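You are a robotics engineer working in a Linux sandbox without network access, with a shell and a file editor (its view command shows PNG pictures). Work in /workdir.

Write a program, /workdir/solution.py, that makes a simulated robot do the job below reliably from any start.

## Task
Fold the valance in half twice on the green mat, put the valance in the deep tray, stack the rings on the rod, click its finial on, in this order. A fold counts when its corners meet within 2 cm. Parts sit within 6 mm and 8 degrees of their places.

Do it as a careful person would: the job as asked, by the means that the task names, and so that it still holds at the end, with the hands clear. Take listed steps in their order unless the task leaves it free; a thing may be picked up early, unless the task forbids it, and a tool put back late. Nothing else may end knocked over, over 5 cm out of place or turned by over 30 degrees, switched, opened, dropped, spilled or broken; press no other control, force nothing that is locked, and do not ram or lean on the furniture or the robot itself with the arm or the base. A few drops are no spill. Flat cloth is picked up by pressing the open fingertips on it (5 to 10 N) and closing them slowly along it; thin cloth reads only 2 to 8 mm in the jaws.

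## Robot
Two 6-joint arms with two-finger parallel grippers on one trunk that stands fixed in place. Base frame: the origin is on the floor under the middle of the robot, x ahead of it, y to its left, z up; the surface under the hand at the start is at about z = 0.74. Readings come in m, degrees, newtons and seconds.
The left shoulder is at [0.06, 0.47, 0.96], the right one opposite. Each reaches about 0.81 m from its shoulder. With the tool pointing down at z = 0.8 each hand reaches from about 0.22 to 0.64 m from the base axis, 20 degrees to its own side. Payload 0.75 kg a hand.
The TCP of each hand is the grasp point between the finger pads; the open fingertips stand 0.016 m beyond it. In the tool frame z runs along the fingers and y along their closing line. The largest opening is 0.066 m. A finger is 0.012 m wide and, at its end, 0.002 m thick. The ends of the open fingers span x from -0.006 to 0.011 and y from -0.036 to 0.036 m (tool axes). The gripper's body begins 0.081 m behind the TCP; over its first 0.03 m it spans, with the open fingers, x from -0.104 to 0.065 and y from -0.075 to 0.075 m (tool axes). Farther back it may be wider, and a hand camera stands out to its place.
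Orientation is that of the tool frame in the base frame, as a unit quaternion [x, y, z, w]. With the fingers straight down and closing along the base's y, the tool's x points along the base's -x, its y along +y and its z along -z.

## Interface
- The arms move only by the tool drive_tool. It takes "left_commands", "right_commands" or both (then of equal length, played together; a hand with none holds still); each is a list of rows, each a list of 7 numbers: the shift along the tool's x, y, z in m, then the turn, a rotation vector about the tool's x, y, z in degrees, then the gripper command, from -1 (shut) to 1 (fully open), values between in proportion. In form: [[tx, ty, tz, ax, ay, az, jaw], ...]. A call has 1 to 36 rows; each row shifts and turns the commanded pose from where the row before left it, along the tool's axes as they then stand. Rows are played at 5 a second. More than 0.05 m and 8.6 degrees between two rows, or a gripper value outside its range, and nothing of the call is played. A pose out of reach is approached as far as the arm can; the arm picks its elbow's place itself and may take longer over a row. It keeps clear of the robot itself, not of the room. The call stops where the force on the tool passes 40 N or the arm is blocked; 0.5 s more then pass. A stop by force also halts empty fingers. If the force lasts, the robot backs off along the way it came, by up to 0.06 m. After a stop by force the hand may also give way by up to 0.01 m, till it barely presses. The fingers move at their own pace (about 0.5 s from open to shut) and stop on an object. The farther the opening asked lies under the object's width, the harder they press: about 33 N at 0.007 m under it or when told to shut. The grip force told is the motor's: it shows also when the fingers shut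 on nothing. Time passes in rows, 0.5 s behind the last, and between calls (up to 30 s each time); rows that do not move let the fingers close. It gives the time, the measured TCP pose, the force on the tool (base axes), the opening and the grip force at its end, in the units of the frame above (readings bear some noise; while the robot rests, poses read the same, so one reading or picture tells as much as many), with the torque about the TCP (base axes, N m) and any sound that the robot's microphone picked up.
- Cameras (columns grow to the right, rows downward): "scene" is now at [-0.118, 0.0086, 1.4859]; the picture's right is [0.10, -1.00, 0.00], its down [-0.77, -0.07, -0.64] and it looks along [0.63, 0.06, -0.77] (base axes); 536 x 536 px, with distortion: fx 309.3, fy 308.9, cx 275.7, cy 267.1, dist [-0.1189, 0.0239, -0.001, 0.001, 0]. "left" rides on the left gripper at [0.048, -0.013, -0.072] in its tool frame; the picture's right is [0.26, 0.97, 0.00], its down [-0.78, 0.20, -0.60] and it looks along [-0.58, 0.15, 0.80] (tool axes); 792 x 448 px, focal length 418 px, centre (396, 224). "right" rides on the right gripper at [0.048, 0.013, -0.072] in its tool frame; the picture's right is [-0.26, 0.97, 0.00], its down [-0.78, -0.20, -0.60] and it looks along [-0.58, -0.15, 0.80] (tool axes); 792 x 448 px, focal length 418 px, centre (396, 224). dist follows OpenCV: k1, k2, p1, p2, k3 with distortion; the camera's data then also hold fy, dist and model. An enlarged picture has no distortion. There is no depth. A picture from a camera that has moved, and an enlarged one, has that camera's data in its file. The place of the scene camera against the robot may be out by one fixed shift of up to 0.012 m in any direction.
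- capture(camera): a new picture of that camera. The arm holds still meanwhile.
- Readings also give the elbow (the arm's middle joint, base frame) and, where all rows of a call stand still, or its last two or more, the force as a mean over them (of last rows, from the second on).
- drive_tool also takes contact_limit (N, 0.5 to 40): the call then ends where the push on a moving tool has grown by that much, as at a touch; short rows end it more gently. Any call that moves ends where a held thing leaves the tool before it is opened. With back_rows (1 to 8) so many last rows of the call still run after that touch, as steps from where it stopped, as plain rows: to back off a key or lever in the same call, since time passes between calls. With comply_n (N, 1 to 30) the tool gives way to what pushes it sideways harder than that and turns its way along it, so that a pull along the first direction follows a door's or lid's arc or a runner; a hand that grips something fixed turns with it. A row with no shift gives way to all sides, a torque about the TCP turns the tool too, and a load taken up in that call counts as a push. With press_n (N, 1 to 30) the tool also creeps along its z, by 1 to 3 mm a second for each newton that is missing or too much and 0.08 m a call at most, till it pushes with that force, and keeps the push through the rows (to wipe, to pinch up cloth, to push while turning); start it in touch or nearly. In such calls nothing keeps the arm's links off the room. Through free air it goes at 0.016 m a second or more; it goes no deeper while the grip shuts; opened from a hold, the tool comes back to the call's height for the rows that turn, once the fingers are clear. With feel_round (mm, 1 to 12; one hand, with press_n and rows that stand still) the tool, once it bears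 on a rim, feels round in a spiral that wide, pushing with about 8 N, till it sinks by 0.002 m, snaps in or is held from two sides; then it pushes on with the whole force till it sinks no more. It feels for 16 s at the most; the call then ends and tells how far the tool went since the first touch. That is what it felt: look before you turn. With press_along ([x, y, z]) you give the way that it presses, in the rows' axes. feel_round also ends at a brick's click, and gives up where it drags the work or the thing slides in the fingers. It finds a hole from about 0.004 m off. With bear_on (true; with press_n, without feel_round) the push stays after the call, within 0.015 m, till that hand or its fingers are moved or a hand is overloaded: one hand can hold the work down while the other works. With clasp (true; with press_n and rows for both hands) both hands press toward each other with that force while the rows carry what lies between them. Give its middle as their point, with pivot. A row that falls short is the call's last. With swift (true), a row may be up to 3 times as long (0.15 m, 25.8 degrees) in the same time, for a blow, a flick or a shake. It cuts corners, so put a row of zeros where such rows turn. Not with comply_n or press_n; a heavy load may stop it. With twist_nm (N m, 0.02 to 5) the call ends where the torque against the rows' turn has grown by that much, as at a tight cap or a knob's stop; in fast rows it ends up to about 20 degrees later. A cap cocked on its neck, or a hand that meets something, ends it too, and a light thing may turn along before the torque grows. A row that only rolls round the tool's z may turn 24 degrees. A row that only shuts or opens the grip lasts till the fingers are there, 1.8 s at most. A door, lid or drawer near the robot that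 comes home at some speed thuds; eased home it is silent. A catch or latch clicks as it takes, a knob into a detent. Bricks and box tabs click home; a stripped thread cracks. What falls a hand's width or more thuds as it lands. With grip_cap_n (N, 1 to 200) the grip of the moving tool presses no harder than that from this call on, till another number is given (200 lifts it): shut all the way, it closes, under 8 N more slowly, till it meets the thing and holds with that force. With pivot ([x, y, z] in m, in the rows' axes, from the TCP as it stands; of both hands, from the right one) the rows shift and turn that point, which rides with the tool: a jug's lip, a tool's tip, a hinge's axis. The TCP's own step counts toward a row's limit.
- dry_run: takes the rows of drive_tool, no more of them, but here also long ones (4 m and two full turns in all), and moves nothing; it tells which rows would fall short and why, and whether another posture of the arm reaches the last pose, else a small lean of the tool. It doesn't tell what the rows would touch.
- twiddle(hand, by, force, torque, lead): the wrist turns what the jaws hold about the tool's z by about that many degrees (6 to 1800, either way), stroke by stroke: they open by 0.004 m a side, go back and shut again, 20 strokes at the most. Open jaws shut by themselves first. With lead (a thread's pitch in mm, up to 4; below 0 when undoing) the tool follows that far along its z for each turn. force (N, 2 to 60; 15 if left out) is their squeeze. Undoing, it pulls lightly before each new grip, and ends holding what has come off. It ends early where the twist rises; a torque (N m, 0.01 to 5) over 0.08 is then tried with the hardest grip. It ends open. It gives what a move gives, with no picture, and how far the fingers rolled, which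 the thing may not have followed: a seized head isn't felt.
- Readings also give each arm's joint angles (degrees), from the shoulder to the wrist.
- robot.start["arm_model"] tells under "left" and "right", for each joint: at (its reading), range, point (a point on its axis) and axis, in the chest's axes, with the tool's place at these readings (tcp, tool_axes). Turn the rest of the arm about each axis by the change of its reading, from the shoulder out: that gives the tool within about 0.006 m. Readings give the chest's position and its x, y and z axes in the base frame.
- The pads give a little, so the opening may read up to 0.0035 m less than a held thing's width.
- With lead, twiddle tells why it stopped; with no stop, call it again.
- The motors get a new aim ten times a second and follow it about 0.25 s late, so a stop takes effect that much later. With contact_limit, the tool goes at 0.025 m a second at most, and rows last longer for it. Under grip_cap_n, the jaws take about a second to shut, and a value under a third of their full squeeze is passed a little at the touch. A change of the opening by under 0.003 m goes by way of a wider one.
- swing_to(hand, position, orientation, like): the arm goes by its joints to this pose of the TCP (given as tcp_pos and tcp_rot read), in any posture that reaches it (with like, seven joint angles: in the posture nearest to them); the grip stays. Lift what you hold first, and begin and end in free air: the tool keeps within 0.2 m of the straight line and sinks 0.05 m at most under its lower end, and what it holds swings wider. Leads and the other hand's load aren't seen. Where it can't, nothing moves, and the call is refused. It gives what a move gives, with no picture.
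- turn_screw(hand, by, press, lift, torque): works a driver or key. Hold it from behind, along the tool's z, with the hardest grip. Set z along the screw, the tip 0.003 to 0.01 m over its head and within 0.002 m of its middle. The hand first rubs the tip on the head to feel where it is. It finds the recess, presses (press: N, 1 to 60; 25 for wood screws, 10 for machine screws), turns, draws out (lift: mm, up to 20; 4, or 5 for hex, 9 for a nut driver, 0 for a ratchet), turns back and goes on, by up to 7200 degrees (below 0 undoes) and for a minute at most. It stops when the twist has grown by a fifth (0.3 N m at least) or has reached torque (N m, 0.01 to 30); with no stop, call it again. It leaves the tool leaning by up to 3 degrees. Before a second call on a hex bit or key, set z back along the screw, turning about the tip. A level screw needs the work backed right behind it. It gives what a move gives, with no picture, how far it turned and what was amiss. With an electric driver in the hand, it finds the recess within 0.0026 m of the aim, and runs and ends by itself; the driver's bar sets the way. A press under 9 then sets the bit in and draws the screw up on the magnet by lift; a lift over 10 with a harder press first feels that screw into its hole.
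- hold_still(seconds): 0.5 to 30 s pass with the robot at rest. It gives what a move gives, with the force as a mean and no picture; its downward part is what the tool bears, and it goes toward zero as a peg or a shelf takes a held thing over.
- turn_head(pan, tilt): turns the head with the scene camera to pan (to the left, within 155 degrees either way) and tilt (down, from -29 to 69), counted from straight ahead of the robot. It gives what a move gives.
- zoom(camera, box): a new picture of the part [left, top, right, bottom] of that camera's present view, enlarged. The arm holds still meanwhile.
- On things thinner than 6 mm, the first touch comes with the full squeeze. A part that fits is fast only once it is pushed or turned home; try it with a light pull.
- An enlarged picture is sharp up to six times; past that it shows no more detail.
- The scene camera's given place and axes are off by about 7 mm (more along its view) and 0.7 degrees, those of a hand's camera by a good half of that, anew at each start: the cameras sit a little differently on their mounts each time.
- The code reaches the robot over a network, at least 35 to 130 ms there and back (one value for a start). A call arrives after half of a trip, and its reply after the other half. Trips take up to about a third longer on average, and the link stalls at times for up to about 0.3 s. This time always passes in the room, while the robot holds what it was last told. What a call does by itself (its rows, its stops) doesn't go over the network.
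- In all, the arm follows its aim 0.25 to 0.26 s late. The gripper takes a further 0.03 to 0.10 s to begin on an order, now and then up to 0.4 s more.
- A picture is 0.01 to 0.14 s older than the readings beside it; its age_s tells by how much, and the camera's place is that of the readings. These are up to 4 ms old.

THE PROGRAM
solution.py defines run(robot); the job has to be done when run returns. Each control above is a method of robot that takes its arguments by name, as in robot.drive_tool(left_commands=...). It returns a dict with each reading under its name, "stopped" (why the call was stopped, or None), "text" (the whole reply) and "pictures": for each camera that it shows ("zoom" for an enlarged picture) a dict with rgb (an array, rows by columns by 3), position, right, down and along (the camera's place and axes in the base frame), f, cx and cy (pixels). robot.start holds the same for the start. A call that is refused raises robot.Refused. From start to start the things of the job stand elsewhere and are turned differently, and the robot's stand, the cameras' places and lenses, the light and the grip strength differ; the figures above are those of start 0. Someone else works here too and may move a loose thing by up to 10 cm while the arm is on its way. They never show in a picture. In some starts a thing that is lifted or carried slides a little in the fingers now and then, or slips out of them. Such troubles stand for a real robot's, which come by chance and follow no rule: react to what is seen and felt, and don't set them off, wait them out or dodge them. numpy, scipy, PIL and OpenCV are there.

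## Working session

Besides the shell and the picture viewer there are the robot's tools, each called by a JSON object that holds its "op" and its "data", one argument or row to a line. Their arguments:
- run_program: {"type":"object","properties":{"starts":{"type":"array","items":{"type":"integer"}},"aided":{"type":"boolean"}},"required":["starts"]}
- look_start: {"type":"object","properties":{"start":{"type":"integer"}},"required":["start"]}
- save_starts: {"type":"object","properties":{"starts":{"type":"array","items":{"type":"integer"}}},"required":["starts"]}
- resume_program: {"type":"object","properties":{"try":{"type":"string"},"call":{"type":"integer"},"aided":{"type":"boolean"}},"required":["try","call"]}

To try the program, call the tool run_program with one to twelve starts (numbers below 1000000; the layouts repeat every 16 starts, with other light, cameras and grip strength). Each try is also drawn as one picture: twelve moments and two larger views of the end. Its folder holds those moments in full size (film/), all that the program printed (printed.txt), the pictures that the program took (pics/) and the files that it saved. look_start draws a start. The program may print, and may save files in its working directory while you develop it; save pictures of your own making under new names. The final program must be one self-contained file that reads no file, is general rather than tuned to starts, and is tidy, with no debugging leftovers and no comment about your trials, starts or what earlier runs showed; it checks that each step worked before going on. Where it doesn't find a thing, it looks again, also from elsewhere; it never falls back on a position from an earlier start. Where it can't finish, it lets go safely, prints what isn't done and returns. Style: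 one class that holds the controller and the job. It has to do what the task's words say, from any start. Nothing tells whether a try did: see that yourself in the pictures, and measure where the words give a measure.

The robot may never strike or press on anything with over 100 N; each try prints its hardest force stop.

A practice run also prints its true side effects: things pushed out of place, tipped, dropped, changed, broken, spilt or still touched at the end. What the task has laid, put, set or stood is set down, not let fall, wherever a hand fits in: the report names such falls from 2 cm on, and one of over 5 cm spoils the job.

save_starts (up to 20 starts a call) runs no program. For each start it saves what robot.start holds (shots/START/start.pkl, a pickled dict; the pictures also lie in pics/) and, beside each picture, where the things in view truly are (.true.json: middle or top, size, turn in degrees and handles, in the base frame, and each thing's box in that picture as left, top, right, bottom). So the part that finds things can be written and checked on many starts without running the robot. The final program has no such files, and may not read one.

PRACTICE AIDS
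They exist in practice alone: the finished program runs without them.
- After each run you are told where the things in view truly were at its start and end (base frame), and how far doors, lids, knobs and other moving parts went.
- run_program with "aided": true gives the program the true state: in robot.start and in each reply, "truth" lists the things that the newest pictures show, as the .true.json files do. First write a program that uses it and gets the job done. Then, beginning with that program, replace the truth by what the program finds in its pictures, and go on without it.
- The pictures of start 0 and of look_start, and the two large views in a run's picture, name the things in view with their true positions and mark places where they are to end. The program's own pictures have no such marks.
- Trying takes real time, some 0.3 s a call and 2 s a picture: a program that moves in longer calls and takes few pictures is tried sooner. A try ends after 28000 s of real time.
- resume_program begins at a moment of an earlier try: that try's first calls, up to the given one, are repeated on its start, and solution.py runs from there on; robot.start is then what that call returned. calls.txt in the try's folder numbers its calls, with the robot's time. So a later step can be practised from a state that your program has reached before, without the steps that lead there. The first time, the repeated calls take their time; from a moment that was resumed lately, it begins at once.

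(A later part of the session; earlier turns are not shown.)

```bash
cd /workdir; cat src/60_cloth.py; cat dev.py; cat e33.py
```

```text
    # ------------------------------------------------------------------ handling cloth

    def across(self, hand, point, closing, height):
        """A pose at the point whose fingers close along this direction, leaning outward as needed."""
        ahead = self.left_of(closing)
        ahead = ahead * np.sign(ahead @ (point - self.shoulder[hand][:2]))
        pose = self.downward(self.at(point, height), self.yaw_of(ahead))
        return self.reachable(hand, pose, -pose[:3, 1])

    def has_cloth(self, hand):
        return self.state[hand + "_finger_gap"] > 0.0008

    def come_down(self, poses, gap):
        """Bring the open hands down on these poses from above."""
        self.travel({hand: self.reachable(hand, self.shifted(pose, 0.1 * UP)) for hand, pose in poses.items()}, gap)
        self.move({hand: self.reachable(hand, self.shifted(pose, 0.03 * UP)) for hand, pose in poses.items()}, grip_cap_n=200)
        self.move(poses, speed=0.05)

    def rise(self, hands, height=0.1):
        self.move({hand: self.reachable(hand, self.pose(self.at(self.goal[hand][:3, 3], height), self.goal[hand][:3, :3]))
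                   for hand in hands}, speed=0.12)
        for hand in hands:
            self.anchor(hand)

    def pinch(self, poses, gap=0.04):
        """Pleat up the cloth between the fingers at each hand's pose; a hand that gets none tries again, pressing harder."""
        for _ in range(3):
            self.come_down(poses, gap)
            if not self.grip(poses, 0.003, 6):
                self.grip(poses, 0.003, 2)
            self.grip(poses, 0.0, 3, grip_cap_n=8)
            self.st('pinched',poses)
            poses = {hand: self.shifted(pose, -0.0015 * UP) for hand, pose in poses.items() if not self.has_cloth(hand)}
            if not poses:
                return
            self.rise(poses, 0.05)
        raise Slipped

    def scoop(self, holds, reach=0.024, tilt=np.radians(16)):
        """Slide one finger under a folded edge while the other comes over it; holds are (edge, way inward, yaw)."""
        def pose(hand, gap):
            edge, inward, yaw = holds[hand]
            axes = self.turn(tilt * np.cross(np.r_[inward, 0], UP)) @ self.downward(UP, yaw)[:3, :3]
            closing = axes[:, 1] * np.sign(axes[:2, 1] @ inward)
            lower = self.at(edge + (reach - 0.005 - gap * np.cos(tilt)) * inward, 0.002 * np.sin(tilt))
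            lean = closing * np.sign(np.cross(lower - self.shoulder[hand], UP) @ closing)
            return self.reachable(hand, self.pose(lower + gap / 2 * closing, axes), lean)

        gaps = np.linspace(reach / np.cos(tilt), 0.006, 8)
        self.come_down({hand: pose(hand, gaps[0]) for hand in holds}, gaps[0])
        if not self.play({hand: [(pose(hand, gap), gap) for gap in gaps[1:]] for hand in holds}):
            self.play({hand: [(pose(hand, gaps[-1]), gaps[-1])] * 2 for hand in holds})
        self.grip(holds, 0.0, 3, grip_cap_n=12)
        self.st('scooped')
        if not all(map(self.has_cloth, holds)):
            raise Slipped

    def take_hold(self, slack=0.0):
        """Note how the two hands hold the cloth, to carry it as on a bar.  Gives the bar's middle and direction."""
        left, right = (self.goal[hand][:2, 3] for hand in HANDS)
        heading = self.yaw_of(left - right) - 90
        self.span = np.linalg.norm(left - right) - slack
        self.hold = {hand: self.turn(-np.radians(heading) * UP) @ self.goal[hand][:3, :3] for hand in HANDS}
        return (left + right) / 2, heading

    def bar(self, heading, stations):
        """The hands' paths that take the bar, square to the heading, through (x, y, height) stations."""
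        paths = {}
        for hand, side in zip(HANDS, (1, -1)):
            axes = self.turn(np.radians(heading) * UP) @ self.hold[hand]
            offset = side * self.span / 2 * self.left_of(self.heading(heading))
            paths[hand] = [self.reachable(hand, self.pose(self.at(offset + (x, y), height), axes)) for x, y, height in stations]
        return paths

    def carry(self, heading, stations, speed=0.12, rest=0):
        if not self.move(self.bar(heading, stations), speed, rest=rest) or not all(map(self.has_cloth, HANDS)):
            raise Slipped
        for hand in HANDS:
            self.anchor(hand)

    def lay(self, heading, start, path, gap, sweep, speed=0.1):
        """Hang the cloth, lay it down along a path of (distance from start, height), and sweep the open fingers out of it."""
        stations = [(*(start + distance * self.heading(heading)), height) for distance, height in path + sweep]
        self.carry(heading, stations[:1], rest=4)
        self.snap('hang',start+0.2*self.heading(heading),0.8)
        self.carry(heading, stations[1:len(path)], speed)
        self.grip(HANDS, gap, 2)
        self.move(self.bar(heading, stations[len(path):]), speed=0.1)
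        self.park(*HANDS)

    # ------------------------------------------------------------------ the valance

    def see_tray(self):
        """The deep tray's middle and the direction of its long side."""
        for centre, size in (((0.43, -0.28), 0.6), ((0.5, -0.2), 1.1)):
            tray = self.find_tray(self.scene_view(self.at(centre, 0), size), "deep tray", np.array(centre))
            if tray is not None:
                return tray
        raise Failed("the deep tray is not to be seen")

    def choose_lane(self):
        """Where to fold: where both hands reach, left of the deep tray and beyond the mat's near edge."""
        centre, yaw = self.see_tray()
        left = centre[1] + np.abs(self.heading(yaw)[::-1]) @ DEEP_TRAY[:2] / 2
        self.lane = max(0.035, left + VALANCE[1] / 2 + 0.025)
        rgb, places = self.top_view(self.scene_view(self.at((0.3, 0), 0), 0.5), (0.3, 0), 0.4, pixel=0.002)
        self.near = max(0.25, places[self.is_mat(rgb).mean(axis=1) > 0.3, 0, 0].min(initial=0.3) + 0.018)
        self.note('lane',self.lane,self.near)

    def open_out(self):
        """Hang the valance by the ends of a short edge and lay it down flat, till it lies so.  Gives its outline."""
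        for _ in range(6):
            outline = self.see_cloth((0.5, self.lane), 0.7)
            misfit, area = self.misfit(outline, VALANCE)
            self.note('flat?',misfit,area)
            if misfit < 0.045 and area > 0.9:
                return outline
            holds = self.flap_holds(outline)
            self.note(holds and [h[0]*1000 for h in holds.values()])
            if holds is None:
                raise Failed('no flap')
            self.pinch({"left": self.across("left", *holds["left"], 0.002), "right": self.across("right", *holds["right"], -PRESS)}, 0.036)
            self.rise(HANDS, 0.08)
            self.take_hold()
            self.hold = {hand: self.downward(UP, yaw)[:3, :3] for hand, yaw in zip(HANDS, (-90, 90))}
            self.span = VALANCE[1] - 0.085
            self.carry(-30, [(0.4, self.lane, 0.25)], 0.2)
            self.span = VALANCE[1] - 0.072
            self.carry(0, [(0.3, self.lane, 0.48)], 0.2)
            self.span = VALANCE[1] - 0.062
            self.lay(0, np.array([0.275, self.lane]), [(-0.06, 0.5), (-0.04, 0.46), (0.055, 0.385), (0.275, 0.17), (0.385, 0.06), (0.425, 0.02)],
                     0.024, [(0.43, 0.07), (0.33, 0.15)], 0.15)
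        raise Failed("the valance could not be opened out")

    def fold_first(self, outline):
        """Lift the valance by the middles of its long edges, so that it hangs double, and lay it down so."""
        corners = self.corners(outline)
        edges = {hand: self.along(outline, corners[index], way, VALANCE[0] / 2 + way * SKEW)
                 for hand, index, way in (("left", 3, -1), ("right", 0, 1))}
        self.pinch({hand: self.across(hand, point + 0.016 * inward, self.left_of(inward), -PRESS)
                    for hand, (point, inward) in edges.items()})
        middle, _ = self.take_hold(-0.004)
        self.carry(0, [(middle[0] - 0.015, self.lane, 0.1)], 0.15)
        self.carry(0, [(middle[0] - 0.065, self.lane, 0.27)], 0.15)
        self.lay(0, np.array([self.near, self.lane]), [(-0.025, 0.25), (-0.01, 0.225), (0.1, 0.14), (0.2, 0.045), (0.23, 0.012)],
                 0.024, [(0.265, 0.02), (0.265, 0.1)], 0.12)

    def fold_second(self, outline):
        """Lift the double valance by the middles of its crease and of its lower layer's free edge, and lay it to the left."""
        corners = self.corners(outline)
        near, far = (self.along(outline, corners[start], 1, np.linalg.norm(corners[start] - corners[end]) / 2)[0]
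                     for start, end in ((3, 0), (1, 2)))
        ahead = self.unit(far - near)

        def over(distance, height):
            return self.downward(self.at(near + distance * ahead, height), self.yaw_of(-ahead))

        self.come_down({"right": over(0.03, 0.001)}, 0.04)
        self.move({"right": over(0.062, 0.001)}, speed=0.03)
        self.move({"right": over(0.062, 0.025)}, speed=0.1)
        self.pinch({"left": self.across("left", far - 0.018 * ahead, self.left_of(ahead), -PRESS), "right": over(0.015, -PRESS)})
        middle, heading = self.take_hold(-0.002)
        self.carry(heading, [(*middle, 0.1)])
        self.carry(-90, [(*middle, 0.2)])
        self.lay(-90, np.array([middle[0], self.lane + 0.157]), [(-0.018, 0.185), (-0.006, 0.16), (0.072, 0.1), (0.132, 0.045), (0.162, 0.014)],
                 0.028, [(0.192, 0.025), (0.192, 0.1)])

    def slide_tray(self, start, end):
        """Grip the deep tray's left wall and slide the tray from one (middle, yaw) to another."""
        def wall(tray, height):
            point = tray[0] + (DEEP_TRAY[1] - TRAY_RIM) / 2 * self.left_of(self.heading(tray[1]))
            return self.downward(self.at(point, height), tray[1], 10)

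        self.travel({"right": self.reachable("right", wall(start, 0.1))}, 0.02)
        self.move({"right": [wall(start, height) for height in (0.05, 0.019)]}, speed=0.08)
        self.grip(["right"], 0.0, 3, grip_cap_n=200)
        self.st('wall',['right'])
        self.move({"right": wall(end, 0.019)}, speed=0.1, rest=2)
        self.grip(["right"], 0.018, 2)
        self.rise(["right"])
        self.park("right")

    def into_tray(self, outline):
        corners = self.corners(outline)
        crease = (corners[0] + corners[1]) / 2
        home = self.see_tray()
        self.slide_tray(home, (crease - (0, 0.035 + DEEP_TRAY[1] / 2), 0))
        tray = self.see_tray()
        self.note('tray',home,tray)
        inward = self.left_of(self.unit(corners[1] - corners[0]))
        length = np.linalg.norm(corners[1] - corners[0])
        holds = {}
        for hand, distance, way in (("left", 0.02, 1), ("right", length - 0.022, -1)):
            holds[hand] = (self.along(outline, corners[0], 1, distance)[0], inward, self.yaw_of(way * self.left_of(inward)))
        self.scoop(holds)
        middle, heading = self.take_hold()
        self.hold = {hand: self.downward(UP, yaw)[:3, :3] for hand, yaw in zip(HANDS, (90, -90))}
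        self.carry(90, [(middle[0], middle[1] + 0.01, 0.08)])
        self.carry(90, [(middle[0], middle[1] + 0.07, 0.18), (middle[0], middle[1] + 0.05, 0.23), (tray[0][0], tray[0][1] + 0.1, 0.23)])
        self.lay(90, tray[0], [(0.1, 0.2), (0.088, 0.175), (0.02, 0.11), (-0.04, 0.055), (-0.07, 0.021)], 0.024, [(-0.085, 0.04), (-0.085, 0.1)])
        self.see_cloth(tray[0], 0.4, 0.008)
        self.slide_tray(self.see_tray(), home)

# ---- development harness
import pickle, time, os
np.set_printoptions(precision=1, suppress=True, linewidth=200)
class Spy:
    def __init__(s, r, n=0): s.r=r; s.n=n; s.start=r.start; s.Refused=r.Refused; s.last=r.start
    def __getattr__(s, k):
        f=getattr(s.r,k)
        def g(**kw):
            s.n+=1; s.last=f(**kw); return s.last
        return g
class Dev(Job):
    verbose=False
    def play(self, steps, **o):
        ok=super().play(steps, **o)
        if self.verbose or not ok:
            for h in steps:
                w=self.where(h); g=[p for p,_ in steps[h] if p is not None]; g=g[-1] if g else w
                self.note(f"{'' if ok else 'STOP '}#{self.robot.n} t={self.state['t']:.0f} {h[0]} n={len(steps[h])} at",(w[:3,3]-[0,0,MAT_Z])*1000,'err',(w-g)[:3,3]*1000,np.degrees(self.turn_of(w[:3,:3]@g[:3,:3].T)),'F',self.state[h+'_contact_force'],f"gap {self.state[h+'_finger_gap']*1000:.1f} {self.state[h+'_grasp_force']}",o or '',self.state['stopped'] or '')
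        extra=[l for l in self.state['text'].split('\n') if not l.startswith(('t:','left_','right_','chest','head pan','left joints allow','right joints allow','stops so far','stopped in'))]
        if extra: self.note('    TEXT',extra)
        if 'out of reach' in self.state['text']: print('OUT OF REACH',self.robot.n)
        return ok
    def checkpoint(self,name):
        d={k:v for k,v in self.__dict__.items() if k not in('robot',)}
        d['_n']=self.robot.n
        pickle.dump(d,open(f'ck_{name}.pkl','wb')); self.note('CHECKPOINT',name,'call',self.robot.n,'t',self.state['t'])
    @classmethod
    def restore(cls,robot,path):
        d=pickle.load(open(path,'rb')); j=cls.__new__(cls); j.robot=Spy(robot,d.pop('_n')); j.__dict__.update(d); return j
    def truth(self,name='valance'):
        return [t for t in self.robot.last.get('truth',[]) if t['name']==name]
    def off(self):
        return np.r_[(self.phase-[0.002,0.0275]+0.025)%0.05-0.025,0]
    def tc(self,label=''):
        t=self.truth()
        if not t: return None
        c=np.array(t[0]['own_corners'])+self.off(); d=lambda a,b:round(np.linalg.norm(c[a]-c[b])*1000)
        self.note('TRUTH',label,((c-[0,0,MAT_Z])*1000).round().astype(int).tolist(),'top',t[0]['top_z'],'open',t[0].get('lies_open'),'gaps',[d(*p) for p in((0,1),(2,3),(0,2),(0,3),(1,2),(1,3))])
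        return c
    def keep(self,name,v):
        cv2.imwrite(f's{self.shots:02d}_{name}.png',np.clip(v['rgb'],0,255).astype(np.uint8)[...,::-1]); pickle.dump((v,self.robot.last.get('truth'),self.off()),open(f's{self.shots:02d}_{name}.pkl','wb'))
    def snap(self,name,centre=(0.45,0.05),size=0.7,hands=()):
        self.shots=getattr(self,'shots',0)+1
        if size: self.keep(name,self.scene_view(self.at(centre,0),size)); self.tc(name)
        for h in hands: self.keep(name+'_'+h[0],self.hand_view(h,learn=False))
    def scene_view(self,*a):
        self.lastview=super().scene_view(*a); return self.lastview
    def see_cloth(self,centre,size,height=0.003):
        o=super().see_cloth(centre,size,height); self.shots=getattr(self,'shots',0)+1
        pickle.dump((self.lastview,self.robot.last.get('truth'),self.off()),open(f's{self.shots:02d}_cloth.pkl','wb'))
        m=(o.min(0)+o.max(0))/2; S=(o.max(0)-o.min(0)).max()+0.06; px=S/500
        rgb,pl=self.top_view(self.lastview,m,S,height,px); im=np.clip(rgb,0,255).astype(np.uint8)[...,::-1].copy()
        P=lambda p:np.int32(np.round((pl[0,0]-p[...,:2])[...,::-1]/px))
        for p in P(o[::6]): im[p[1],p[0]]=(0,255,255)
        c=self.tc('cloth')
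        for i,p in enumerate([] if c is None else c): cv2.circle(im,tuple(P(p)),3,[(0,0,255),(255,0,255),(255,128,0),(0,128,255)][i],-1)
        cv2.imwrite(f's{self.shots:02d}_cloth.png',im); self.note('corners',(self.corners(o)*1000).round().tolist())
        return o
    def report(self):
        for h in HANDS:
            e=self.errors[h]; self.note(h,len(self.sightings[h]),h in self.tip_pixels,np.degrees(e[:6]),e[6:9]*1e3,np.degrees(e[9:11]),e[11:13]*1e3,e[13:16]*1e3,np.degrees(e[16:]))
        self.note('phase',self.phase*1000,'scene',self.head['pose'][:3,:3]@self.scene_error[:3,3]*1000,np.degrees(self.turn_of(self.scene_error[:3,:3])))
    def st(self,l,hands=HANDS):
        self.note(l,f"#{self.robot.n} t={self.state['t']:.0f}",[(h[0],((self.where(h)[:3,3]-[0,0,MAT_Z])*1000).round().tolist(),self.state[h+'_contact_force'][2],round(self.state[h+'_finger_gap']*1000,1),self.state[h+'_grasp_force']) for h in hands])
    def dbg(self,kind,view,hand,held,foot,rod):
        T=lambda n:[np.array(t['centre'])+self.off() for t in self.truth(n)]
        tr=T('curtain ring' if kind=='ring' else 'ball finial'); 
        self.note('aim',kind,'moved in hand',((foot-(hand@held)[:3,3])*1000),'gap',round(self.state['left_finger_gap']*1000,1),end=' ')
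        if tr:
            t=max(tr,key=lambda p:p[2]); self.note('err',(foot-t+[0,0,0.005 if kind=='ring' else 0.0155])*1000,'tilt',max(self.truth('curtain ring' if kind=='ring' else 'ball finial'),key=lambda t:t['centre'][2])['tilt'],end=' ')
        if rod is not None and T('curtain ring rod'): self.note('rod err',(rod-T('curtain ring rod')[0][:2])*1000,end=' ')
        self.note('')
    def dbh(self,kind,view,place):
        f=self.locate(view,kind,place,0.02,self.floor_at(place))
        tr=[np.array(t['centre'])+self.off() for t in self.truth('curtain ring' if kind=='ring' else 'ball finial')]
        if f and tr: self.note('hover',kind,round(f[0][0],2),min((f[0][1]-t[:2] for t in tr),key=np.linalg.norm)*1000)
    def note(self,*a,**k):
        print(*a,**k,file=open('log.txt','a'))
def variant(*options):
    import fcntl
    with open('/workdir/v/variant.txt','r+') as f:
        fcntl.flock(f,fcntl.LOCK_EX); k=int(f.read()); f.seek(0); f.write(str(k+1))
    print('variant',options[k%len(options)],file=open('log.txt','a')); return options[k%len(options)]
def run(robot):
    j=Dev(Spy(robot))
    j.calibrate(); j.choose_lane(); j.checkpoint('cal')
    try:
        o=j.open_out(); j.checkpoint('flat'); j.fold_first(o); j.checkpoint('fold1')
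        o=j.see_cloth((0.38,j.lane),0.5); j.fold_second(o); j.checkpoint('fold2')
        o=j.see_cloth((0.38,j.lane+0.08),0.4); j.into_tray(o)
        j.see_cloth((0.42,-0.33),0.5,0.008)
    except (Failed,Slipped) as e: print('FAILED',repr(e)); j.snap('failed',hands=HANDS)
```

```bash
cd /workdir; cat src/53_locate.py src/70_rings.py; cat sheet.py; ls runs | tail -12; ls runs/048_start1 runs/048_start1/*
```

```text
    # ------------------------------------------------------------------ finding solid things

    @staticmethod
    def lathe(profile, angles=range(0, 360, 10)):
        """Points of a (radius, height) profile turned about the vertical."""
        return np.array([(radius * np.cos(angle), radius * np.sin(angle), height)
                         for radius, height in profile for angle in np.radians(angles)])

    def shape(self, kind):
        """A thing as convex parts, with the origin under its middle."""
        arc = np.radians(np.arange(-90, 270, 30))
        if kind == "ring":
            section = np.c_[RING_RADIUS - 0.0038 + 0.0038 * np.cos(arc), RING_HEIGHT / 2 * (1 + np.sin(arc))]
            return [self.lathe(section, (start, start + 15)) for start in range(0, 360, 15)]
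        if kind == "rod":
            stack = [(RING_RADIUS, BASE_HEIGHT), (RING_RADIUS, BASE_HEIGHT + (self.stacked - 0.3) * RING_HEIGHT)]
            return [self.lathe(profile) for profile in (
                [(BASE_RADIUS, 0), (BASE_RADIUS, BASE_HEIGHT - 0.001)], stack,
                [(SHAFT_RADIUS, 0), (SHAFT_RADIUS, SHAFT_TOP - 0.005), (0.0085, SHAFT_TOP)], [(0.004, 0), (0.004, PEG_TOP)])]
        if kind == "finial":
            return [self.lathe(FINIAL)]
        size = DEEP_TRAY if kind == "deep tray" else RING_TRAY
        return [size * [(x, y, z) for x in (-0.5, 0.5) for y in (-0.5, 0.5) for z in (0, 1)]]

    def likeness(self, kind, rgb, pixel):
        """How much each pixel looks like the thing, from -1 to 1; the dark fingers and the picture's margin say nothing."""
        red, green, blue = self.colours(rgb)
        if kind == "ring":
            browner = ndimage.white_tophat(1.5 * red - 2.5 * green, int(0.05 / pixel))
            likeness = np.min([red - green - 0.42, browner - 0.62, blue - green + 0.75], axis=0) / 0.12
        elif kind == "finial":
            likeness = np.maximum(np.min([red - green - 0.22, blue - green + 0.1, blue + 0.45], axis=0), blue - 0.6) / 0.07
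        elif kind == "rod":
            likeness = (np.hypot(red - green, blue - green) - 0.3) / 0.15
        else:
            likeness = (np.minimum(red - green, red - blue) - 0.28) / 0.15
        hidden = cv2.dilate(((red < -0.55) & (red - green > 0.2)).astype(np.uint8), self.disc(2))
        return np.clip(likeness, -1, 1) * (1 - hidden), 1.0 - hidden.astype(np.float32)

    def edges(self, rgb):
        """Strength and doubled direction of the edges in a picture, as two channels."""
        red, green, blue = self.colours(rgb)
        slopes = [cv2.Sobel(part, -1, 0, 1) + 1j * cv2.Sobel(part, -1, 1, 0)
                  for part in (2 * (red - green), 2 * (blue - green), green)]
        field = sum(slope ** 2 for slope in slopes)
        field /= (np.sqrt(np.abs(field)) + 0.1) * (np.sqrt(np.abs(field)) + 0.6)
        return np.dstack([field.real, field.imag]).astype(np.float32)

    def depth_map(self, view, parts, foot, level, pixel):
        """How many pixels each lies inside the outline that the parts, standing at foot, show in a top view at this level."""
        eye, outlines = view["pose"][:3, 3], []
        for part in parts:
            rays = part + foot - eye
            outlines.append((foot - eye - rays * (MAT_Z + level - eye[2]) / rays[:, 2:])[:, 1::-1] / pixel)
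        half = int(np.abs(np.vstack(outlines)).max()) + 8
        inside = np.zeros((3 * (2 * half + 1),) * 2, np.uint8)
        for outline in outlines:
            cv2.fillConvexPoly(inside, cv2.convexHull(np.int32(np.round(16 * (3 * (outline + half) + 1)))), 1, shift=4)
        depth = (cv2.distanceTransform(inside, cv2.DIST_L2, 5) - cv2.distanceTransform(1 - inside, cv2.DIST_L2, 5)) / 3
        return cv2.resize(depth, (2 * half + 1,) * 2, interpolation=cv2.INTER_AREA)

    def locate(self, view, kind, near, search, floor=0.0, yaws=(0.0,), pixel=0.0005):
        """The places within search of near where the view shows such a thing, as (score, place, yaw), best first."""
        parts = self.shape(kind)
        level = floor + parts[0][:, 2].mean()
        depths = [self.depth_map(view, [part @ self.turn(np.radians(yaw) * UP).T for part in parts],
                                 self.at(near, floor), level, pixel) for yaw in yaws]
        steps, most = int(search / pixel) + 1, max(map(len, depths))
        depths = [np.pad(depth, (most - len(depth)) // 2, constant_values=-9) for depth in depths]
        rgb, _ = self.top_view(view, near, (most + 2 * steps) * pixel, level, pixel)
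        (likeness, seen), edges = self.likeness(kind, rgb, pixel), self.edges(rgb)

        def mean(picture, weights, signs):
            return (cv2.matchTemplate(picture, np.float32(signs), cv2.TM_CCORR)
                    / np.maximum(cv2.matchTemplate(seen, weights, cv2.TM_CCORR), 0.35 * weights.sum()))

        scores = []
        for depth in depths:
            border, line = depth * np.exp(-depth ** 2 / 8), np.exp(-depth ** 2 / 2)
            normal = np.exp(2j * np.arctan2(*np.gradient(depth)[::-1]))
            colour = np.minimum(mean(likeness, np.abs(border), border), mean(likeness, *[np.maximum(border, 0)] * 2) + 0.2)
            outline = mean(edges * seen[..., None], line, np.dstack([line * normal.real, line * normal.imag]))
            scores.append(0.6 * colour + outline)
        best, found = np.max(scores, axis=0), []
        peaks = (best == ndimage.maximum_filter(best, int(0.03 / pixel))) & (best > 0.3)
        for row, column in np.argwhere(peaks[1:-1, 1:-1]) + 1:
            index = np.argmax([score[row, column] for score in scores])
            lines = scores[index][row - 1:row + 2, column], scores[index][row, column - 1:column + 2]
            fine = [(a - c) / min(2 * (a - 2 * b + c), -1e-6) for a, b, c in lines]
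            place = near[:2] - pixel * (np.array([row, column]) - steps + np.clip(fine, -1, 1))
            found.append((best[row, column], place, yaws[index]))
        return sorted(found, key=lambda item: -item[0])

    def silhouette(self, view, parts, foot):
        mask = np.zeros(view["rgb"].shape[:2], np.uint8)
        for part in parts:
            cv2.fillConvexPoly(mask, cv2.convexHull(np.int32(np.round(self.project(view, part + foot)))), 1)
        return mask

    def without(self, view, kind, foot):
        """The view with a thing blacked out."""
        hidden = cv2.dilate(self.silhouette(view, self.shape(kind), foot), self.disc(2))
        return dict(view, rgb=view["rgb"] * (1 - hidden)[..., None])

    def find(self, view, kind, near, search, floor=0.0, pixel=0.0005):
        """The place of the best match that is good enough, or None."""
        found = self.locate(view, kind, near, search, floor, pixel=pixel)
        return found[0][1] if found and found[0][0] > LIKE_ENOUGH[kind] else None

    def find_tray(self, view, kind, near):
        """A tray's middle and the direction of its long side in degrees, or None."""
        found = self.locate(view, kind, near, 0.2, yaws=np.arange(-90, 90, 3), pixel=0.003)
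        if found and found[0][0] > LIKE_ENOUGH[kind]:
            found = self.locate(view, kind, found[0][1], 0.01, yaws=found[0][2] + np.arange(-3, 3.1, 0.5), pixel=0.001) + found
            return found[0][1:]
        return None

    # ------------------------------------------------------------------ rings and finial

    def survey(self):
        """Park the left hand and note the rod, the rings on it, the small tray, the wall and the loose parts."""
        self.park("left")
        centre = np.array([0.48, 0.42])
        view = self.scene_view(self.at(centre, 0), 0.65)
        rod = self.find(view, "rod", centre, 0.3, pixel=0.001)
        if rod is None:
            rod = self.search("rod")
        if rod is None:
            raise Failed("the rod is not to be seen")
        self.rod = rod
        self.ring_tray = self.find_tray(view, "ring tray", np.array([0.36, 0.36]))
        rgb, places = self.top_view(view, (0.5, 0.6), 0.4, pixel=0.002)
        self.wall = places[0, np.argmax(self.is_mat(rgb).mean(axis=0) > 0.3), 1] + 0.012
        self.count_rings()
        view = self.without(view, "rod", self.at(self.rod, 0))
        self.loose = [(kind, place) for kind in PARTS for score, place, _ in self.locate(view, kind, centre, 0.3, 0.002, pixel=0.001)
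                      if score > LIKE_ENOUGH[kind] and place[1] < self.wall - 0.02]

    def count_rings(self):
        """Count the rings on the rod: each shows a little more brown beside the shaft than the one under it."""
        view = self.scene_view(self.at(self.rod, 0.04), 0.2)
        likeness = self.likeness("ring", view["rgb"], 0.0004)[0]
        for _ in range(2):
            rod = self.find(view, "rod", self.rod, 0.008)
            self.rod = self.rod if rod is None else rod
            covered = self.silhouette(view, self.shape("rod")[2:], self.at(self.rod, 0))
            for self.stacked in range(7):
                ring = self.silhouette(view, self.shape("ring"), self.at(self.rod, BASE_HEIGHT + self.stacked * RING_HEIGHT))
                if likeness[ring > covered].sum() <= 0:
                    break
                covered |= ring

    def search(self, kind, wide=True):
        """Look for a thing from elsewhere: behind the rod and over the mat with the hand camera, and all over with the head."""
        spots = [] if kind == "rod" else [(self.rod + (0.09, 0.02), -60)]
        if wide:
            spots += [((x, y), -20) for x in (0.33, 0.52, 0.7) for y in (0.48, 0.28, 0.08)]
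        for spot, yaw in spots:
            pose = self.downward(self.at(spot, 0), yaw) @ self.pose((0.09, 0, -0.16))
            pose[0, 3] = max(pose[0, 3], 0.26)
            self.move({"left": self.reachable("left", pose)}, speed=0.25, rest=1)
            view = self.hand_view("left")
            if kind != "rod":
                view = self.without(view, "rod", self.at(self.rod, 0))
            for score, place, _ in self.locate(view, kind, np.array(spot), 0.12, pixel=0.001):
                if score > LIKE_ENOUGH[kind] + 0.15 and not self.given_up(place):
                    return place
        return None

    def given_up(self, place):
        return sum(np.linalg.norm(place - other) < 0.015 for other in self.misses) >= 3

    def in_ring_tray(self, places):
        """How far places lie inside the small tray's outer edge."""
        if self.ring_tray is None:
            return np.full(np.shape(places)[:-1], -1.0)
        centre, yaw = self.ring_tray
        return (RING_TRAY[:2] / 2 - np.abs((places - centre) @ self.turn(np.radians(yaw) * UP)[:2, :2])).min(axis=-1)

    def floor_at(self, place):
        """Height of what a part at this place lies on."""
        return TRAY_FLOOR * (self.in_ring_tray(place) > 0)

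    def rim_room(self, pose, gap, place):
        """How far the fingertips stay from the small tray's rim, on the side of the part at place."""
        tips = np.array([(x, y * (gap / 2 + 0.002), 0, 1) for x in (-0.006, 0.006) for y in (-1, 1)]) @ pose.T
        if tips[:, 2].min() > MAT_Z + RING_TRAY[2] + 0.001:
            return 1.0
        inside = self.in_ring_tray(tips[:, :2])
        return inside.min() - TRAY_RIM if self.floor_at(place) else -inside.max()

    def crowding(self, pose, gap, place):
        """How close the left hand comes, at this pose, to all but the part at place."""
        fingers = [(x * (0.006 + 0.2 * up), y * (gap / 2 + 0.003 + 0.4 * up), -up)
                   for up in np.arange(0, 0.1, 0.01) for x in (-1, 0, 1) for y in (-1, 1)]
        body = [(x, y, -0.097) for x in np.linspace(-0.107, 0.062, 10) for y in np.linspace(-0.075, 0.075, 9)]
        camera = [(x, y, -0.078) for x in (0.035, 0.06) for y in (-0.035, -0.013, 0.01)]
        points = np.array(fingers + body + camera) @ pose[:3, :3].T + pose[:3, 3] - MAT_Z * UP
        posts = [(*self.rod, BASE_RADIUS, BASE_HEIGHT), (*self.rod, SHAFT_RADIUS, PEG_TOP)]
        posts += [(*other, PARTS[kind][0], 2 * PARTS[kind][1] + self.floor_at(other))
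                  for kind, other in self.loose if np.linalg.norm(other - place) > 0.025]
        posts = np.array(posts)[:, None]
        room = np.maximum(np.linalg.norm(points[:, :2] - posts[..., :2], axis=2) - posts[..., 2], points[:, 2] - posts[..., 3])
        cost = 10 * max(0.016 - min(room.min(), self.wall - points[:, 1].max()), 0)
        cost += 10 * max(0.178 - points[points[:, 2] < 0.13, 0].min(initial=1), 0)
        return cost + 3 * np.clip(0.005 - self.rim_room(pose, gap, place), 0, 0.007)

    def grasp_pose(self, kind, place, yaw, lean):
        """The pose that has the part's widest girth between the pads and the fingertips just off the floor."""
        middle, clearance = PARTS[kind][1:]
        pose = self.downward(self.at(place, self.floor_at(place) + middle), yaw, lean)
        return self.shifted(pose, (middle - clearance - 0.005 * np.linalg.norm(pose[:2, 2])) / -pose[2, 2] * pose[:3, 2])

    def hover_pose(self, grasp):
        """A pose above all things from which the hand camera has the place of a grasp between the fingers."""
        hover = grasp @ self.pose((0.04, 0, -0.11))
        hover[2, 3] = MAT_Z + PEG_TOP + 0.025
        return hover

    def choose_grasp(self, kind, place, gap):
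        """The yaw and lean that keep the hand clear of other things and let it reach both the part and the rod."""
        upright = self.downward(self.at(self.rod, PEG_TOP + 0.012), self.bearing("left", self.rod))
        needed = self.apart(upright, self.reachable("left", upright))[1]
        choices = []
        for yaw in range(-110, 111, 10):
            for lean in (-10, -5, 0, 3, 6, 10, 15, 20, 25, 30, 35):
                grasp = self.grasp_pose(kind, place, yaw, lean)
                poses = [self.hover_pose(grasp), self.shifted(grasp, 0.03 * UP), grasp]
                if max(self.wrist_span("left", pose) for pose in poses) <= REACH:
                    cost = sum(self.crowding(pose, gap, place) for pose in poses[::2])
                    cost += 0.00005 * abs(yaw - self.bearing("left", place)) + 0.00003 * (lean - needed) ** 2
                    choices.append((cost + (0.003 if kind == "finial" else 0.0005) * max(needed - lean, 0), yaw, lean, poses))
        for _, yaw, lean, poses in sorted(choices, key=lambda choice: choice[0])[:25]:
            if self.can_reach("left", poses):
                return yaw, lean
        return None

    def holds(self, kind):
        return abs(self.state["left_finger_gap"] - 2 * PARTS[kind][0] + 0.001) < 0.005

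    def nudge(self, grasp, shift):
        """Put the shut fingertips into a ring and slide it along."""
        path = [self.shifted(grasp, np.r_[part * shift, height]) for part, height in ((0, 0.1), (0, 0.03), (0, 0.001), (1, 0.001))]
        self.move({"left": [self.reachable("left", pose) for pose in path[:2]]}, speed=0.15, gap=0.002)
        self.move({"left": [self.reachable("left", pose) for pose in path[2:]]}, speed=0.04, rest=1)
        self.move({"left": [self.reachable("left", self.shifted(grasp, np.r_[0.85 * shift, height])) for height in (0.001, 0.1)]},
                  speed=0.15)

    def pick_up(self, kind, place):
        """Take a part with the left hand.  Gives the hand's pose there and the place of the part's foot in the hand, or None."""
        gap = 2 * PARTS[kind][0] + 0.012
        angles = self.choose_grasp(kind, place, gap)
        self.note(kind, place*1000, angles)
        if angles is None:
            return None
        self.move({"left": self.hover_pose(self.grasp_pose(kind, place, *angles))}, speed=0.25, gap=gap, rest=1)
        view = self.without(self.hand_view("left"), "rod", self.at(self.rod, 0))
        self.dbh(kind, view, place)
        place = self.find(view, kind, place, 0.02, self.floor_at(place))
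        if place is None:
            self.note('not there'); self.snap('nothere',size=0,hands=['left'])
            return None
        grasp = self.grasp_pose(kind, place, *angles)
        if kind == "ring" and self.floor_at(place) and self.rim_room(grasp, gap, place) < 0.001:
            self.note('nudge')
            self.nudge(grasp, 0.032 * self.unit(self.ring_tray[0] - place))
            return None
        above = self.reachable("left", self.shifted(grasp, 0.1 * UP))
        self.move({"left": [above, self.shifted(grasp, 0.03 * UP)]}, speed=0.15)
        self.move({"left": grasp}, speed=0.05, rest=1)
        self.settle(["left"], 0.0015, 1)
        for cap in (12, 200):
            self.grip(["left"], 0.0, grip_cap_n=cap)
        taken, held = self.where("left"), self.holds(kind)
        if not held:
            self.st('missed',['left'])
            self.grip(["left"], gap)
        self.move({"left": [self.shifted(grasp, 0.03 * UP), above]}, speed=0.15)
        self.anchor("left")
        foot = self.at(place, self.floor_at(place))
        return (grasp, np.linalg.inv(taken) @ self.pose(foot, self.turn(np.radians(angles[0]) * UP))) if held else None

    def over_rod(self, held, height, back=0.0):
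        """The hand's pose that holds a part upright with its foot at this height on the rod's axis, or short of it."""
        frame = self.pose(self.at(self.rod, height), self.turn(np.radians(self.bearing("left", self.rod)) * UP))
        frame = frame @ self.pose((-back, 0, 0))
        for lean in np.radians(np.arange(30)):
            pose = frame @ self.pose(axes=self.turn((0, -lean, 0))) @ np.linalg.inv(held)
            if self.wrist_span("left", pose) <= REACH:
                break
        return pose

    def take_aim(self, kind, held):
        """Look from just short of the rod at both it and the part.  Gives the part's place in the hand, or None."""
        self.move({"left": self.over_rod(held, PEG_TOP + 0.02, 0.08 if kind == "ring" else 0.14)}, rest=1)
        view = self.hand_view("left")
        hand = view["pose"] @ np.linalg.inv(self.mounted(view["mount"], self.errors["left"])) @ self.pose(TIP)
        foot = (hand @ held)[:3, 3]
        ray, matches = self.unit(foot - view["pose"][:3, 3]), []
        for slide in np.arange(-0.005, 0.0091, 0.001):
            near = foot + slide * ray
            matches += [(score - 4 * abs(slide), np.r_[place, near[2]])
                        for score, place, _ in self.locate(view, kind, near, 0.01, near[2] - MAT_Z, pixel=0.0003)]
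        score, foot = max(matches, key=lambda match: match[0], default=(0, None))
        self.note(np.array([m[0] for m in matches])*100)
        if score < LIKE_ENOUGH[kind] or not self.holds(kind):
            return None
        rod = self.find(self.without(view, kind, foot), "rod", self.rod, 0.015)
        self.dbg(kind, view, hand, held, foot, rod)
        if rod is None:
            return None
        self.rod = rod
        return self.pose((np.linalg.inv(hand) @ np.r_[foot, 1])[:3], held[:3, :3])

    def put_back(self, kind, grasp):
        """Set what the left hand holds down where it was taken."""
        self.move({"left": [self.reachable("left", self.shifted(grasp, 0.11 * UP)), self.shifted(grasp, 0.03 * UP)]})
        self.move({"left": self.shifted(grasp, 0.001 * UP)}, speed=0.05, rest=1)
        self.grip(["left"], 2 * PARTS[kind][0] + 0.012, 2)
        self.move({"left": self.reachable("left", self.shifted(grasp, 0.11 * UP))}, speed=0.15)

    def bring(self, kind, place):
        """Fetch a part and hold it just over the rod's peg.  Gives where the hand took it and its pose in the hand, or None."""
        self.misses.append(place)
        taken = self.pick_up(kind, place)
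        if taken is None:
            return None
        grasp, held = taken
        for _ in range(3):
            aimed = self.take_aim(kind, held)
            if aimed is not None:
                self.move({"left": [self.over_rod(aimed, PEG_TOP + lift) for lift in (0.015, 0.003)]}, speed=0.1)
                self.settle(["left"], 0.0007)
            if not self.holds(kind):
                break
            if aimed is not None:
                return grasp, aimed
            self.survey()
        if self.state["left_finger_gap"] > 0.003:
            self.put_back(kind, grasp)
        return None

    def leave_rod(self, kind, held):
        self.grip(["left"], 2 * PARTS[kind][0] + 0.014, 2)
        self.move({"left": [self.over_rod(held, height) for height in (SHAFT_TOP, PEG_TOP + 0.035)]}, speed=0.15)

    def stack_rings(self):
        expected = 0
        for _ in range(20):
            self.survey()
            rings = [place for kind, place in self.loose if kind == "ring" and not self.given_up(place)]
            expected = max(expected, self.stacked + len(rings))
            self.note('rings', self.stacked, len(rings))
            place = max(rings, key=lambda ring: ring[0]) if rings else self.search("ring", wide=self.stacked < expected)
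            if place is None:
                break
            brought = self.bring("ring", place)
            if brought is not None:
                held = brought[1]
                heights = SHAFT_TOP - 0.008, BASE_HEIGHT + self.stacked * RING_HEIGHT + 0.001
                self.move({"left": [self.over_rod(held, height) for height in heights]}, speed=0.05, rest=1)
                self.st('ring down',['left'])
                self.leave_rod("ring", held)
        if self.stacked < expected or not expected:
            raise Failed(f"only {self.stacked} rings are on the rod")

    def finial_is_on(self):
        self.park("left")
        view = self.scene_view(self.at(self.rod, SHAFT_TOP), 0.2)
        return self.find(view, "finial", self.rod, 0.005, SHAFT_TOP) is not None

    def find_peg(self, held):
        """Lower the finial over the peg, trying round about while it stands on it.  Gives its place in the hand, or None."""
        for x, y in ((0, 0), (3, 0), (-3, 0), (0, 3), (0, -3), (6, 0), (-6, 0)):
            tried = held @ self.pose((x / 1000, y / 1000, 0))
            self.move({"left": self.over_rod(tried, PEG_TOP + 0.003)}, speed=0.05)
            self.settle(["left"], 0.0007)
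            self.move({"left": self.over_rod(tried, SHAFT_TOP + 0.003)}, speed=0.02, rest=1)
            self.st(f'peg {x} {y} foot {((self.where("left") @ held)[2, 3]-MAT_Z)*1000:.1f}',['left'])
            if (self.where("left") @ held)[2, 3] < MAT_Z + PEG_TOP - 0.004:
                return tried
            self.move({"left": self.over_rod(tried, PEG_TOP + 0.005)}, speed=0.05)
        return None

    def press_finial(self, held):
        """Press harder and harder till the finial snaps."""
        for depth in (0.008, 0.013, 0.018):
            self.move({"left": self.over_rod(held, SHAFT_TOP - depth)}, speed=0.02, rest=1)
            self.st('press',['left'])
            if any(sound in str(self.state.get("heard")) for sound in ("snap", "click")):
                return True
        return False

    def click_finial(self):
        for _ in range(6):
            self.survey()
            balls = [place for kind, place in self.loose if kind == "finial" and not self.given_up(place)]
            place = balls[0] if balls else self.search("finial")
            if place is None:
                break
            brought = self.bring("finial", place)
            if brought is None:
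                continue
            grasp, held = brought
            held = self.find_peg(held)
            if held is None:
                self.put_back("finial", grasp)
                continue
            clicked = self.press_finial(held)
            self.move({"left": self.over_rod(held, SHAFT_TOP - 0.002)}, speed=0.05)
            self.leave_rod("finial", held)
            self.note('clicked', clicked)
            if self.finial_is_on() and clicked:
                return
        raise Failed("the finial is not clicked on")
import sys,glob,cv2,numpy as np,os
run=sorted(glob.glob(f'/workdir/runs/{sys.argv[1]}*'))[-1]; pat=sys.argv[2] if len(sys.argv)>2 else 's*.png'; H=int(sys.argv[3]) if len(sys.argv)>3 else 400
fs=sorted(sum((glob.glob(run+'/'+p) for p in pat.split(',')),[])); rows=[[]]; W=1900
for f in fs:
    im=cv2.imread(f); k=H/im.shape[0]*(1 if im.shape[1]<1.3*im.shape[0] else 0.8); im=cv2.resize(im,None,fx=k,fy=k,interpolation=cv2.INTER_AREA if k<1 else cv2.INTER_CUBIC)
    im=cv2.copyMakeBorder(im,0,max(0,H-im.shape[0]),0,2,0)[:H]
    cv2.putText(im,os.path.basename(f)[:-4],(4,16),0,0.55,(0,255,255),2)
    if sum(x.shape[1] for x in rows[-1])+im.shape[1]>W: rows.append([])
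    rows[-1].append(im)
rows=[np.hstack(r) for r in rows]; W=max(r.shape[1] for r in rows)
cv2.imwrite('/workdir/v/t.png',np.vstack([cv2.copyMakeBorder(r,0,0,0,W-r.shape[1],0) for r in rows])); print(run,len(fs))
047_start1
047_start11
047_start13
047_start7
047_start9
048_start0
048_start1
048_start6
049_start1
050_start1
051_start1
052_start1
runs/048_start1/calls.txt
runs/048_start1/ck_cal.pkl
runs/048_start1/ck_flat.pkl
runs/048_start1/ck_fold1.pkl
runs/048_start1/ck_fold2.pkl
runs/048_start1/film.png
runs/048_start1/log.txt
runs/048_start1/printed.txt
runs/048_start1/s01_cloth.pkl
runs/048_start1/s01_cloth.png
runs/048_start1/s02_hang.pkl
runs/048_start1/s02_hang.png
runs/048_start1/s03_cloth.pkl
runs/048_start1/s03_cloth.png
runs/048_start1/s04_hang.pkl
runs/048_start1/s04_hang.png
runs/048_start1/s05_cloth.pkl
runs/048_start1/s05_cloth.png
runs/048_start1/s06_hang.pkl
runs/048_start1/s06_hang.png
runs/048_start1/s07_cloth.pkl
runs/048_start1/s07_cloth.png
runs/048_start1/s08_hang.pkl
runs/048_start1/s08_hang.png
runs/048_start1/s09_cloth.pkl
runs/048_start1/s09_cloth.png
runs/048_start1/s10_cloth.pkl
runs/048_start1/s10_cloth.png
runs/048_start1/solution.py

runs/048_start1:
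calls.txt
ck_cal.pkl
ck_flat.pkl
ck_fold1.pkl
ck_fold2.pkl
film
film.png
log.txt
pics
printed.txt
s01_cloth.pkl
s01_cloth.png
s02_hang.pkl
s02_hang.png
s03_cloth.pkl
s03_cloth.png
s04_hang.pkl
s04_hang.png
s05_cloth.pkl
s05_cloth.png
s06_hang.pkl
s06_hang.png
s07_cloth.pkl
s07_cloth.png
s08_hang.pkl
s08_hang.png
s09_cloth.pkl
s09_cloth.png
s10_cloth.pkl
s10_cloth.png
solution.py

runs/048_start1/film:
00_0s.png
01_11s.png
02_23s.png
03_45s.png
04_57s.png
05_78s.png
06_94s.png
07_112s.png
08_126s.png
09_156s.png
10_181s.png
11_197s.png

runs/048_start1/pics:
000_left.json
000_left.png
000_right.json
000_right.png
000_scene.json
000_scene.png
004_left.json
004_left.png
005_right.json
005_right.png
008_left.json
008_left.png
009_right.json
009_right.png
011_left.json
011_left.png
012_right.json
012_right.png
015_left.json
015_left.png
016_right.json
016_right.png
018_left.json
018_left.png
019_right.json
019_right.png
022_zoom.json
022_zoom.png
023_zoom.json
023_zoom.png
024_zoom.json
024_zoom.png
025_zoom.json
025_zoom.png
026_zoom.json
026_zoom.png
042_zoom.json
042_zoom.png
049_zoom.json
049_zoom.png
061_zoom.json
061_zoom.png
067_zoom.json
067_zoom.png
085_zoom.json
085_zoom.png
091_zoom.json
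091_zoom.png
092_zoom.json
092_zoom.png
102_zoom.json
102_zoom.png
113_zoom.json
113_zoom.png
119_zoom.json
119_zoom.png
120_zoom.json
120_zoom.png
129_zoom.json
129_zoom.png
```

```bash
cd /workdir; cat runs/048_start1/log.txt; cat runs/048_start1/printed.txt | tail -30; python3 sheet.py 048_start1 's*.png' 330
```

```text
lane 0.035 0.25
CHECKPOINT cal call 22 t 16.6
TRUTH cloth [[374, -11, 2], [326, -234, 5], [420, 38, 14], [548, 255, 2]] top 0.766 open 0.6 gaps [228, 252, 68, 318, 288, 537]
corners [[328.0, -237.0], [616.0, 9.0], [545.0, 254.0], [256.0, 37.0]]
flat? 0.1150179533934374 0.6103830984178421
[array([446.6,   6.7]), array([ 348.1, -203.5])]
STOP #27 t=26 l n=6 at [447.4   3.5   2.9] err [0. 0. 0.] [0. 0. 0.] F [-1.8, 1.8, 0.8] gap 14.3 0.1  stopped in row 4 (right hand): the held thing left the tool; the commanded pose is now the measured one
STOP #27 t=26 r n=6 at [ 349.1 -203.2    1.3] err [0. 0. 0.] [0. 0. 0.] F [-1.2, -0.9, 4.6] gap 14.3 0.1  stopped in row 4 (right hand): the held thing left the tool; the commanded pose is now the measured one
STOP #28 t=28 l n=2 at [447.3   3.    3. ] err [0. 0. 0.] [0. 0. 0.] F [0.9, -1.0, 0.3] gap 2.7 1.8  stopped in row 2 (right hand): the held thing left the tool; the commanded pose is now the measured one
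STOP #28 t=28 r n=2 at [ 349.1 -202.7    1.4] err [0. 0. 0.] [0. 0. 0.] F [0.2, 0.1, 4.7] gap 3.2 1.6  stopped in row 2 (right hand): the held thing left the tool; the commanded pose is now the measured one
pinched #29 t=30 [('l', [446.0, 4.0, 3.0], 0.7, 2.5, 11.3), ('r', [349.0, -203.0, 1.0], 3.6, 2.5, 8.2)]
TRUTH hang [[244, -134, 60], [236, -118, 491], [204, 207, 490], [244, 204, 66]] top 1.262 open 0.1 gaps [431, 426, 550, 338, 327, 533]
TRUTH cloth [[272, -133, 1], [743, -127, 4], [708, 203, 10], [292, 215, 4]] top 0.769 open 0.95 gaps [471, 416, 551, 349, 332, 566]
corners [[271.0, -134.0], [741.0, -128.0], [742.0, 200.0], [292.0, 214.0]]
flat? 0.02694756822011929 0.972145188011184
CHECKPOINT flat call 41 t 52.1
pinched #46 t=71 [('l', [531.0, 200.0, 1.0], 2.7, 2.7, 8.2), ('r', [512.0, -121.0, 1.0], 3.4, 2.5, 7.9)]
TRUTH hang [[208, -154, 29], [225, -139, 30], [243, 209, 28], [217, 195, 28]] top 1.006 open 0.09 gaps [23, 30, 365, 349, 348, 334]
CHECKPOINT fold1 call 54 t 88.2
TRUTH cloth [[255, -151, 3], [259, -140, 1], [258, 213, 1], [259, 198, 3]] top 0.754 open 0.51 gaps [12, 15, 364, 349, 353, 338]
corners [[255.0, -152.0], [500.0, -146.0], [499.0, 215.0], [256.0, 212.0]]
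pinched #65 t=113 [('l', [475.0, 30.0, 2.0], 6.0, 2.2, 8.1), ('r', [265.0, 31.0, 1.0], 4.7, 2.7, 8.2)]
TRUTH hang [[255, 199, 22], [258, 208, 30], [263, 213, 30], [270, 231, 34]] top 0.94 open 0.09 gaps [12, 20, 18, 37, 7, 26]
CHECKPOINT fold2 call 73 t 131.5
TRUTH cloth [[254, 183, 1], [257, 184, 2], [256, 193, 1], [273, 194, 7]] top 0.767 open 0.26 gaps [3, 18, 10, 23, 9, 20]
corners [[248.0, 26.0], [495.0, 25.0], [505.0, 195.0], [256.0, 193.0]]
wall #78 t=140 [('r', [412.0, -254.0, 16.0], 0.3, 4.5, 33.0)]
tray (array([ 0.4, -0.4]), np.float64(2.5)) (array([ 0.4, -0.1]), np.float64(0.0))
scooped #88 t=162 [('l', [271.0, 33.0, 7.0], 3.0, 5.3, 13.8), ('r', [476.0, 38.0, 13.0], 2.6, 3.5, 14.5)]
TRUTH hang [[250, -49, 42], [255, -36, 43], [265, -35, 35], [272, -17, 45]] top 0.953 open 0.07 gaps [14, 22, 22, 39, 13, 26]
TRUTH cloth [[249, -68, 6], [255, -64, 8], [252, -55, 6], [265, -58, 13]] top 0.775 open 0.25 gaps [7, 15, 13, 20, 10, 13]
corners [[260.0, -229.0], [500.0, -211.0], [498.0, -43.0], [251.0, -56.0]]
wall #101 t=188 [('r', [371.0, -15.0, 16.0], 5.7, 4.5, 33.7)]
TRUTH cloth [[293, -311, 6], [299, -308, 7], [295, -298, 6], [309, -301, 13]] top 0.775 open 0.26 gaps [7, 16, 13, 20, 11, 14]
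corners [[312.0, -480.0], [549.0, -451.0], [542.0, -282.0], [295.0, -299.0]]
/workdir/runs/048_start1 10
```

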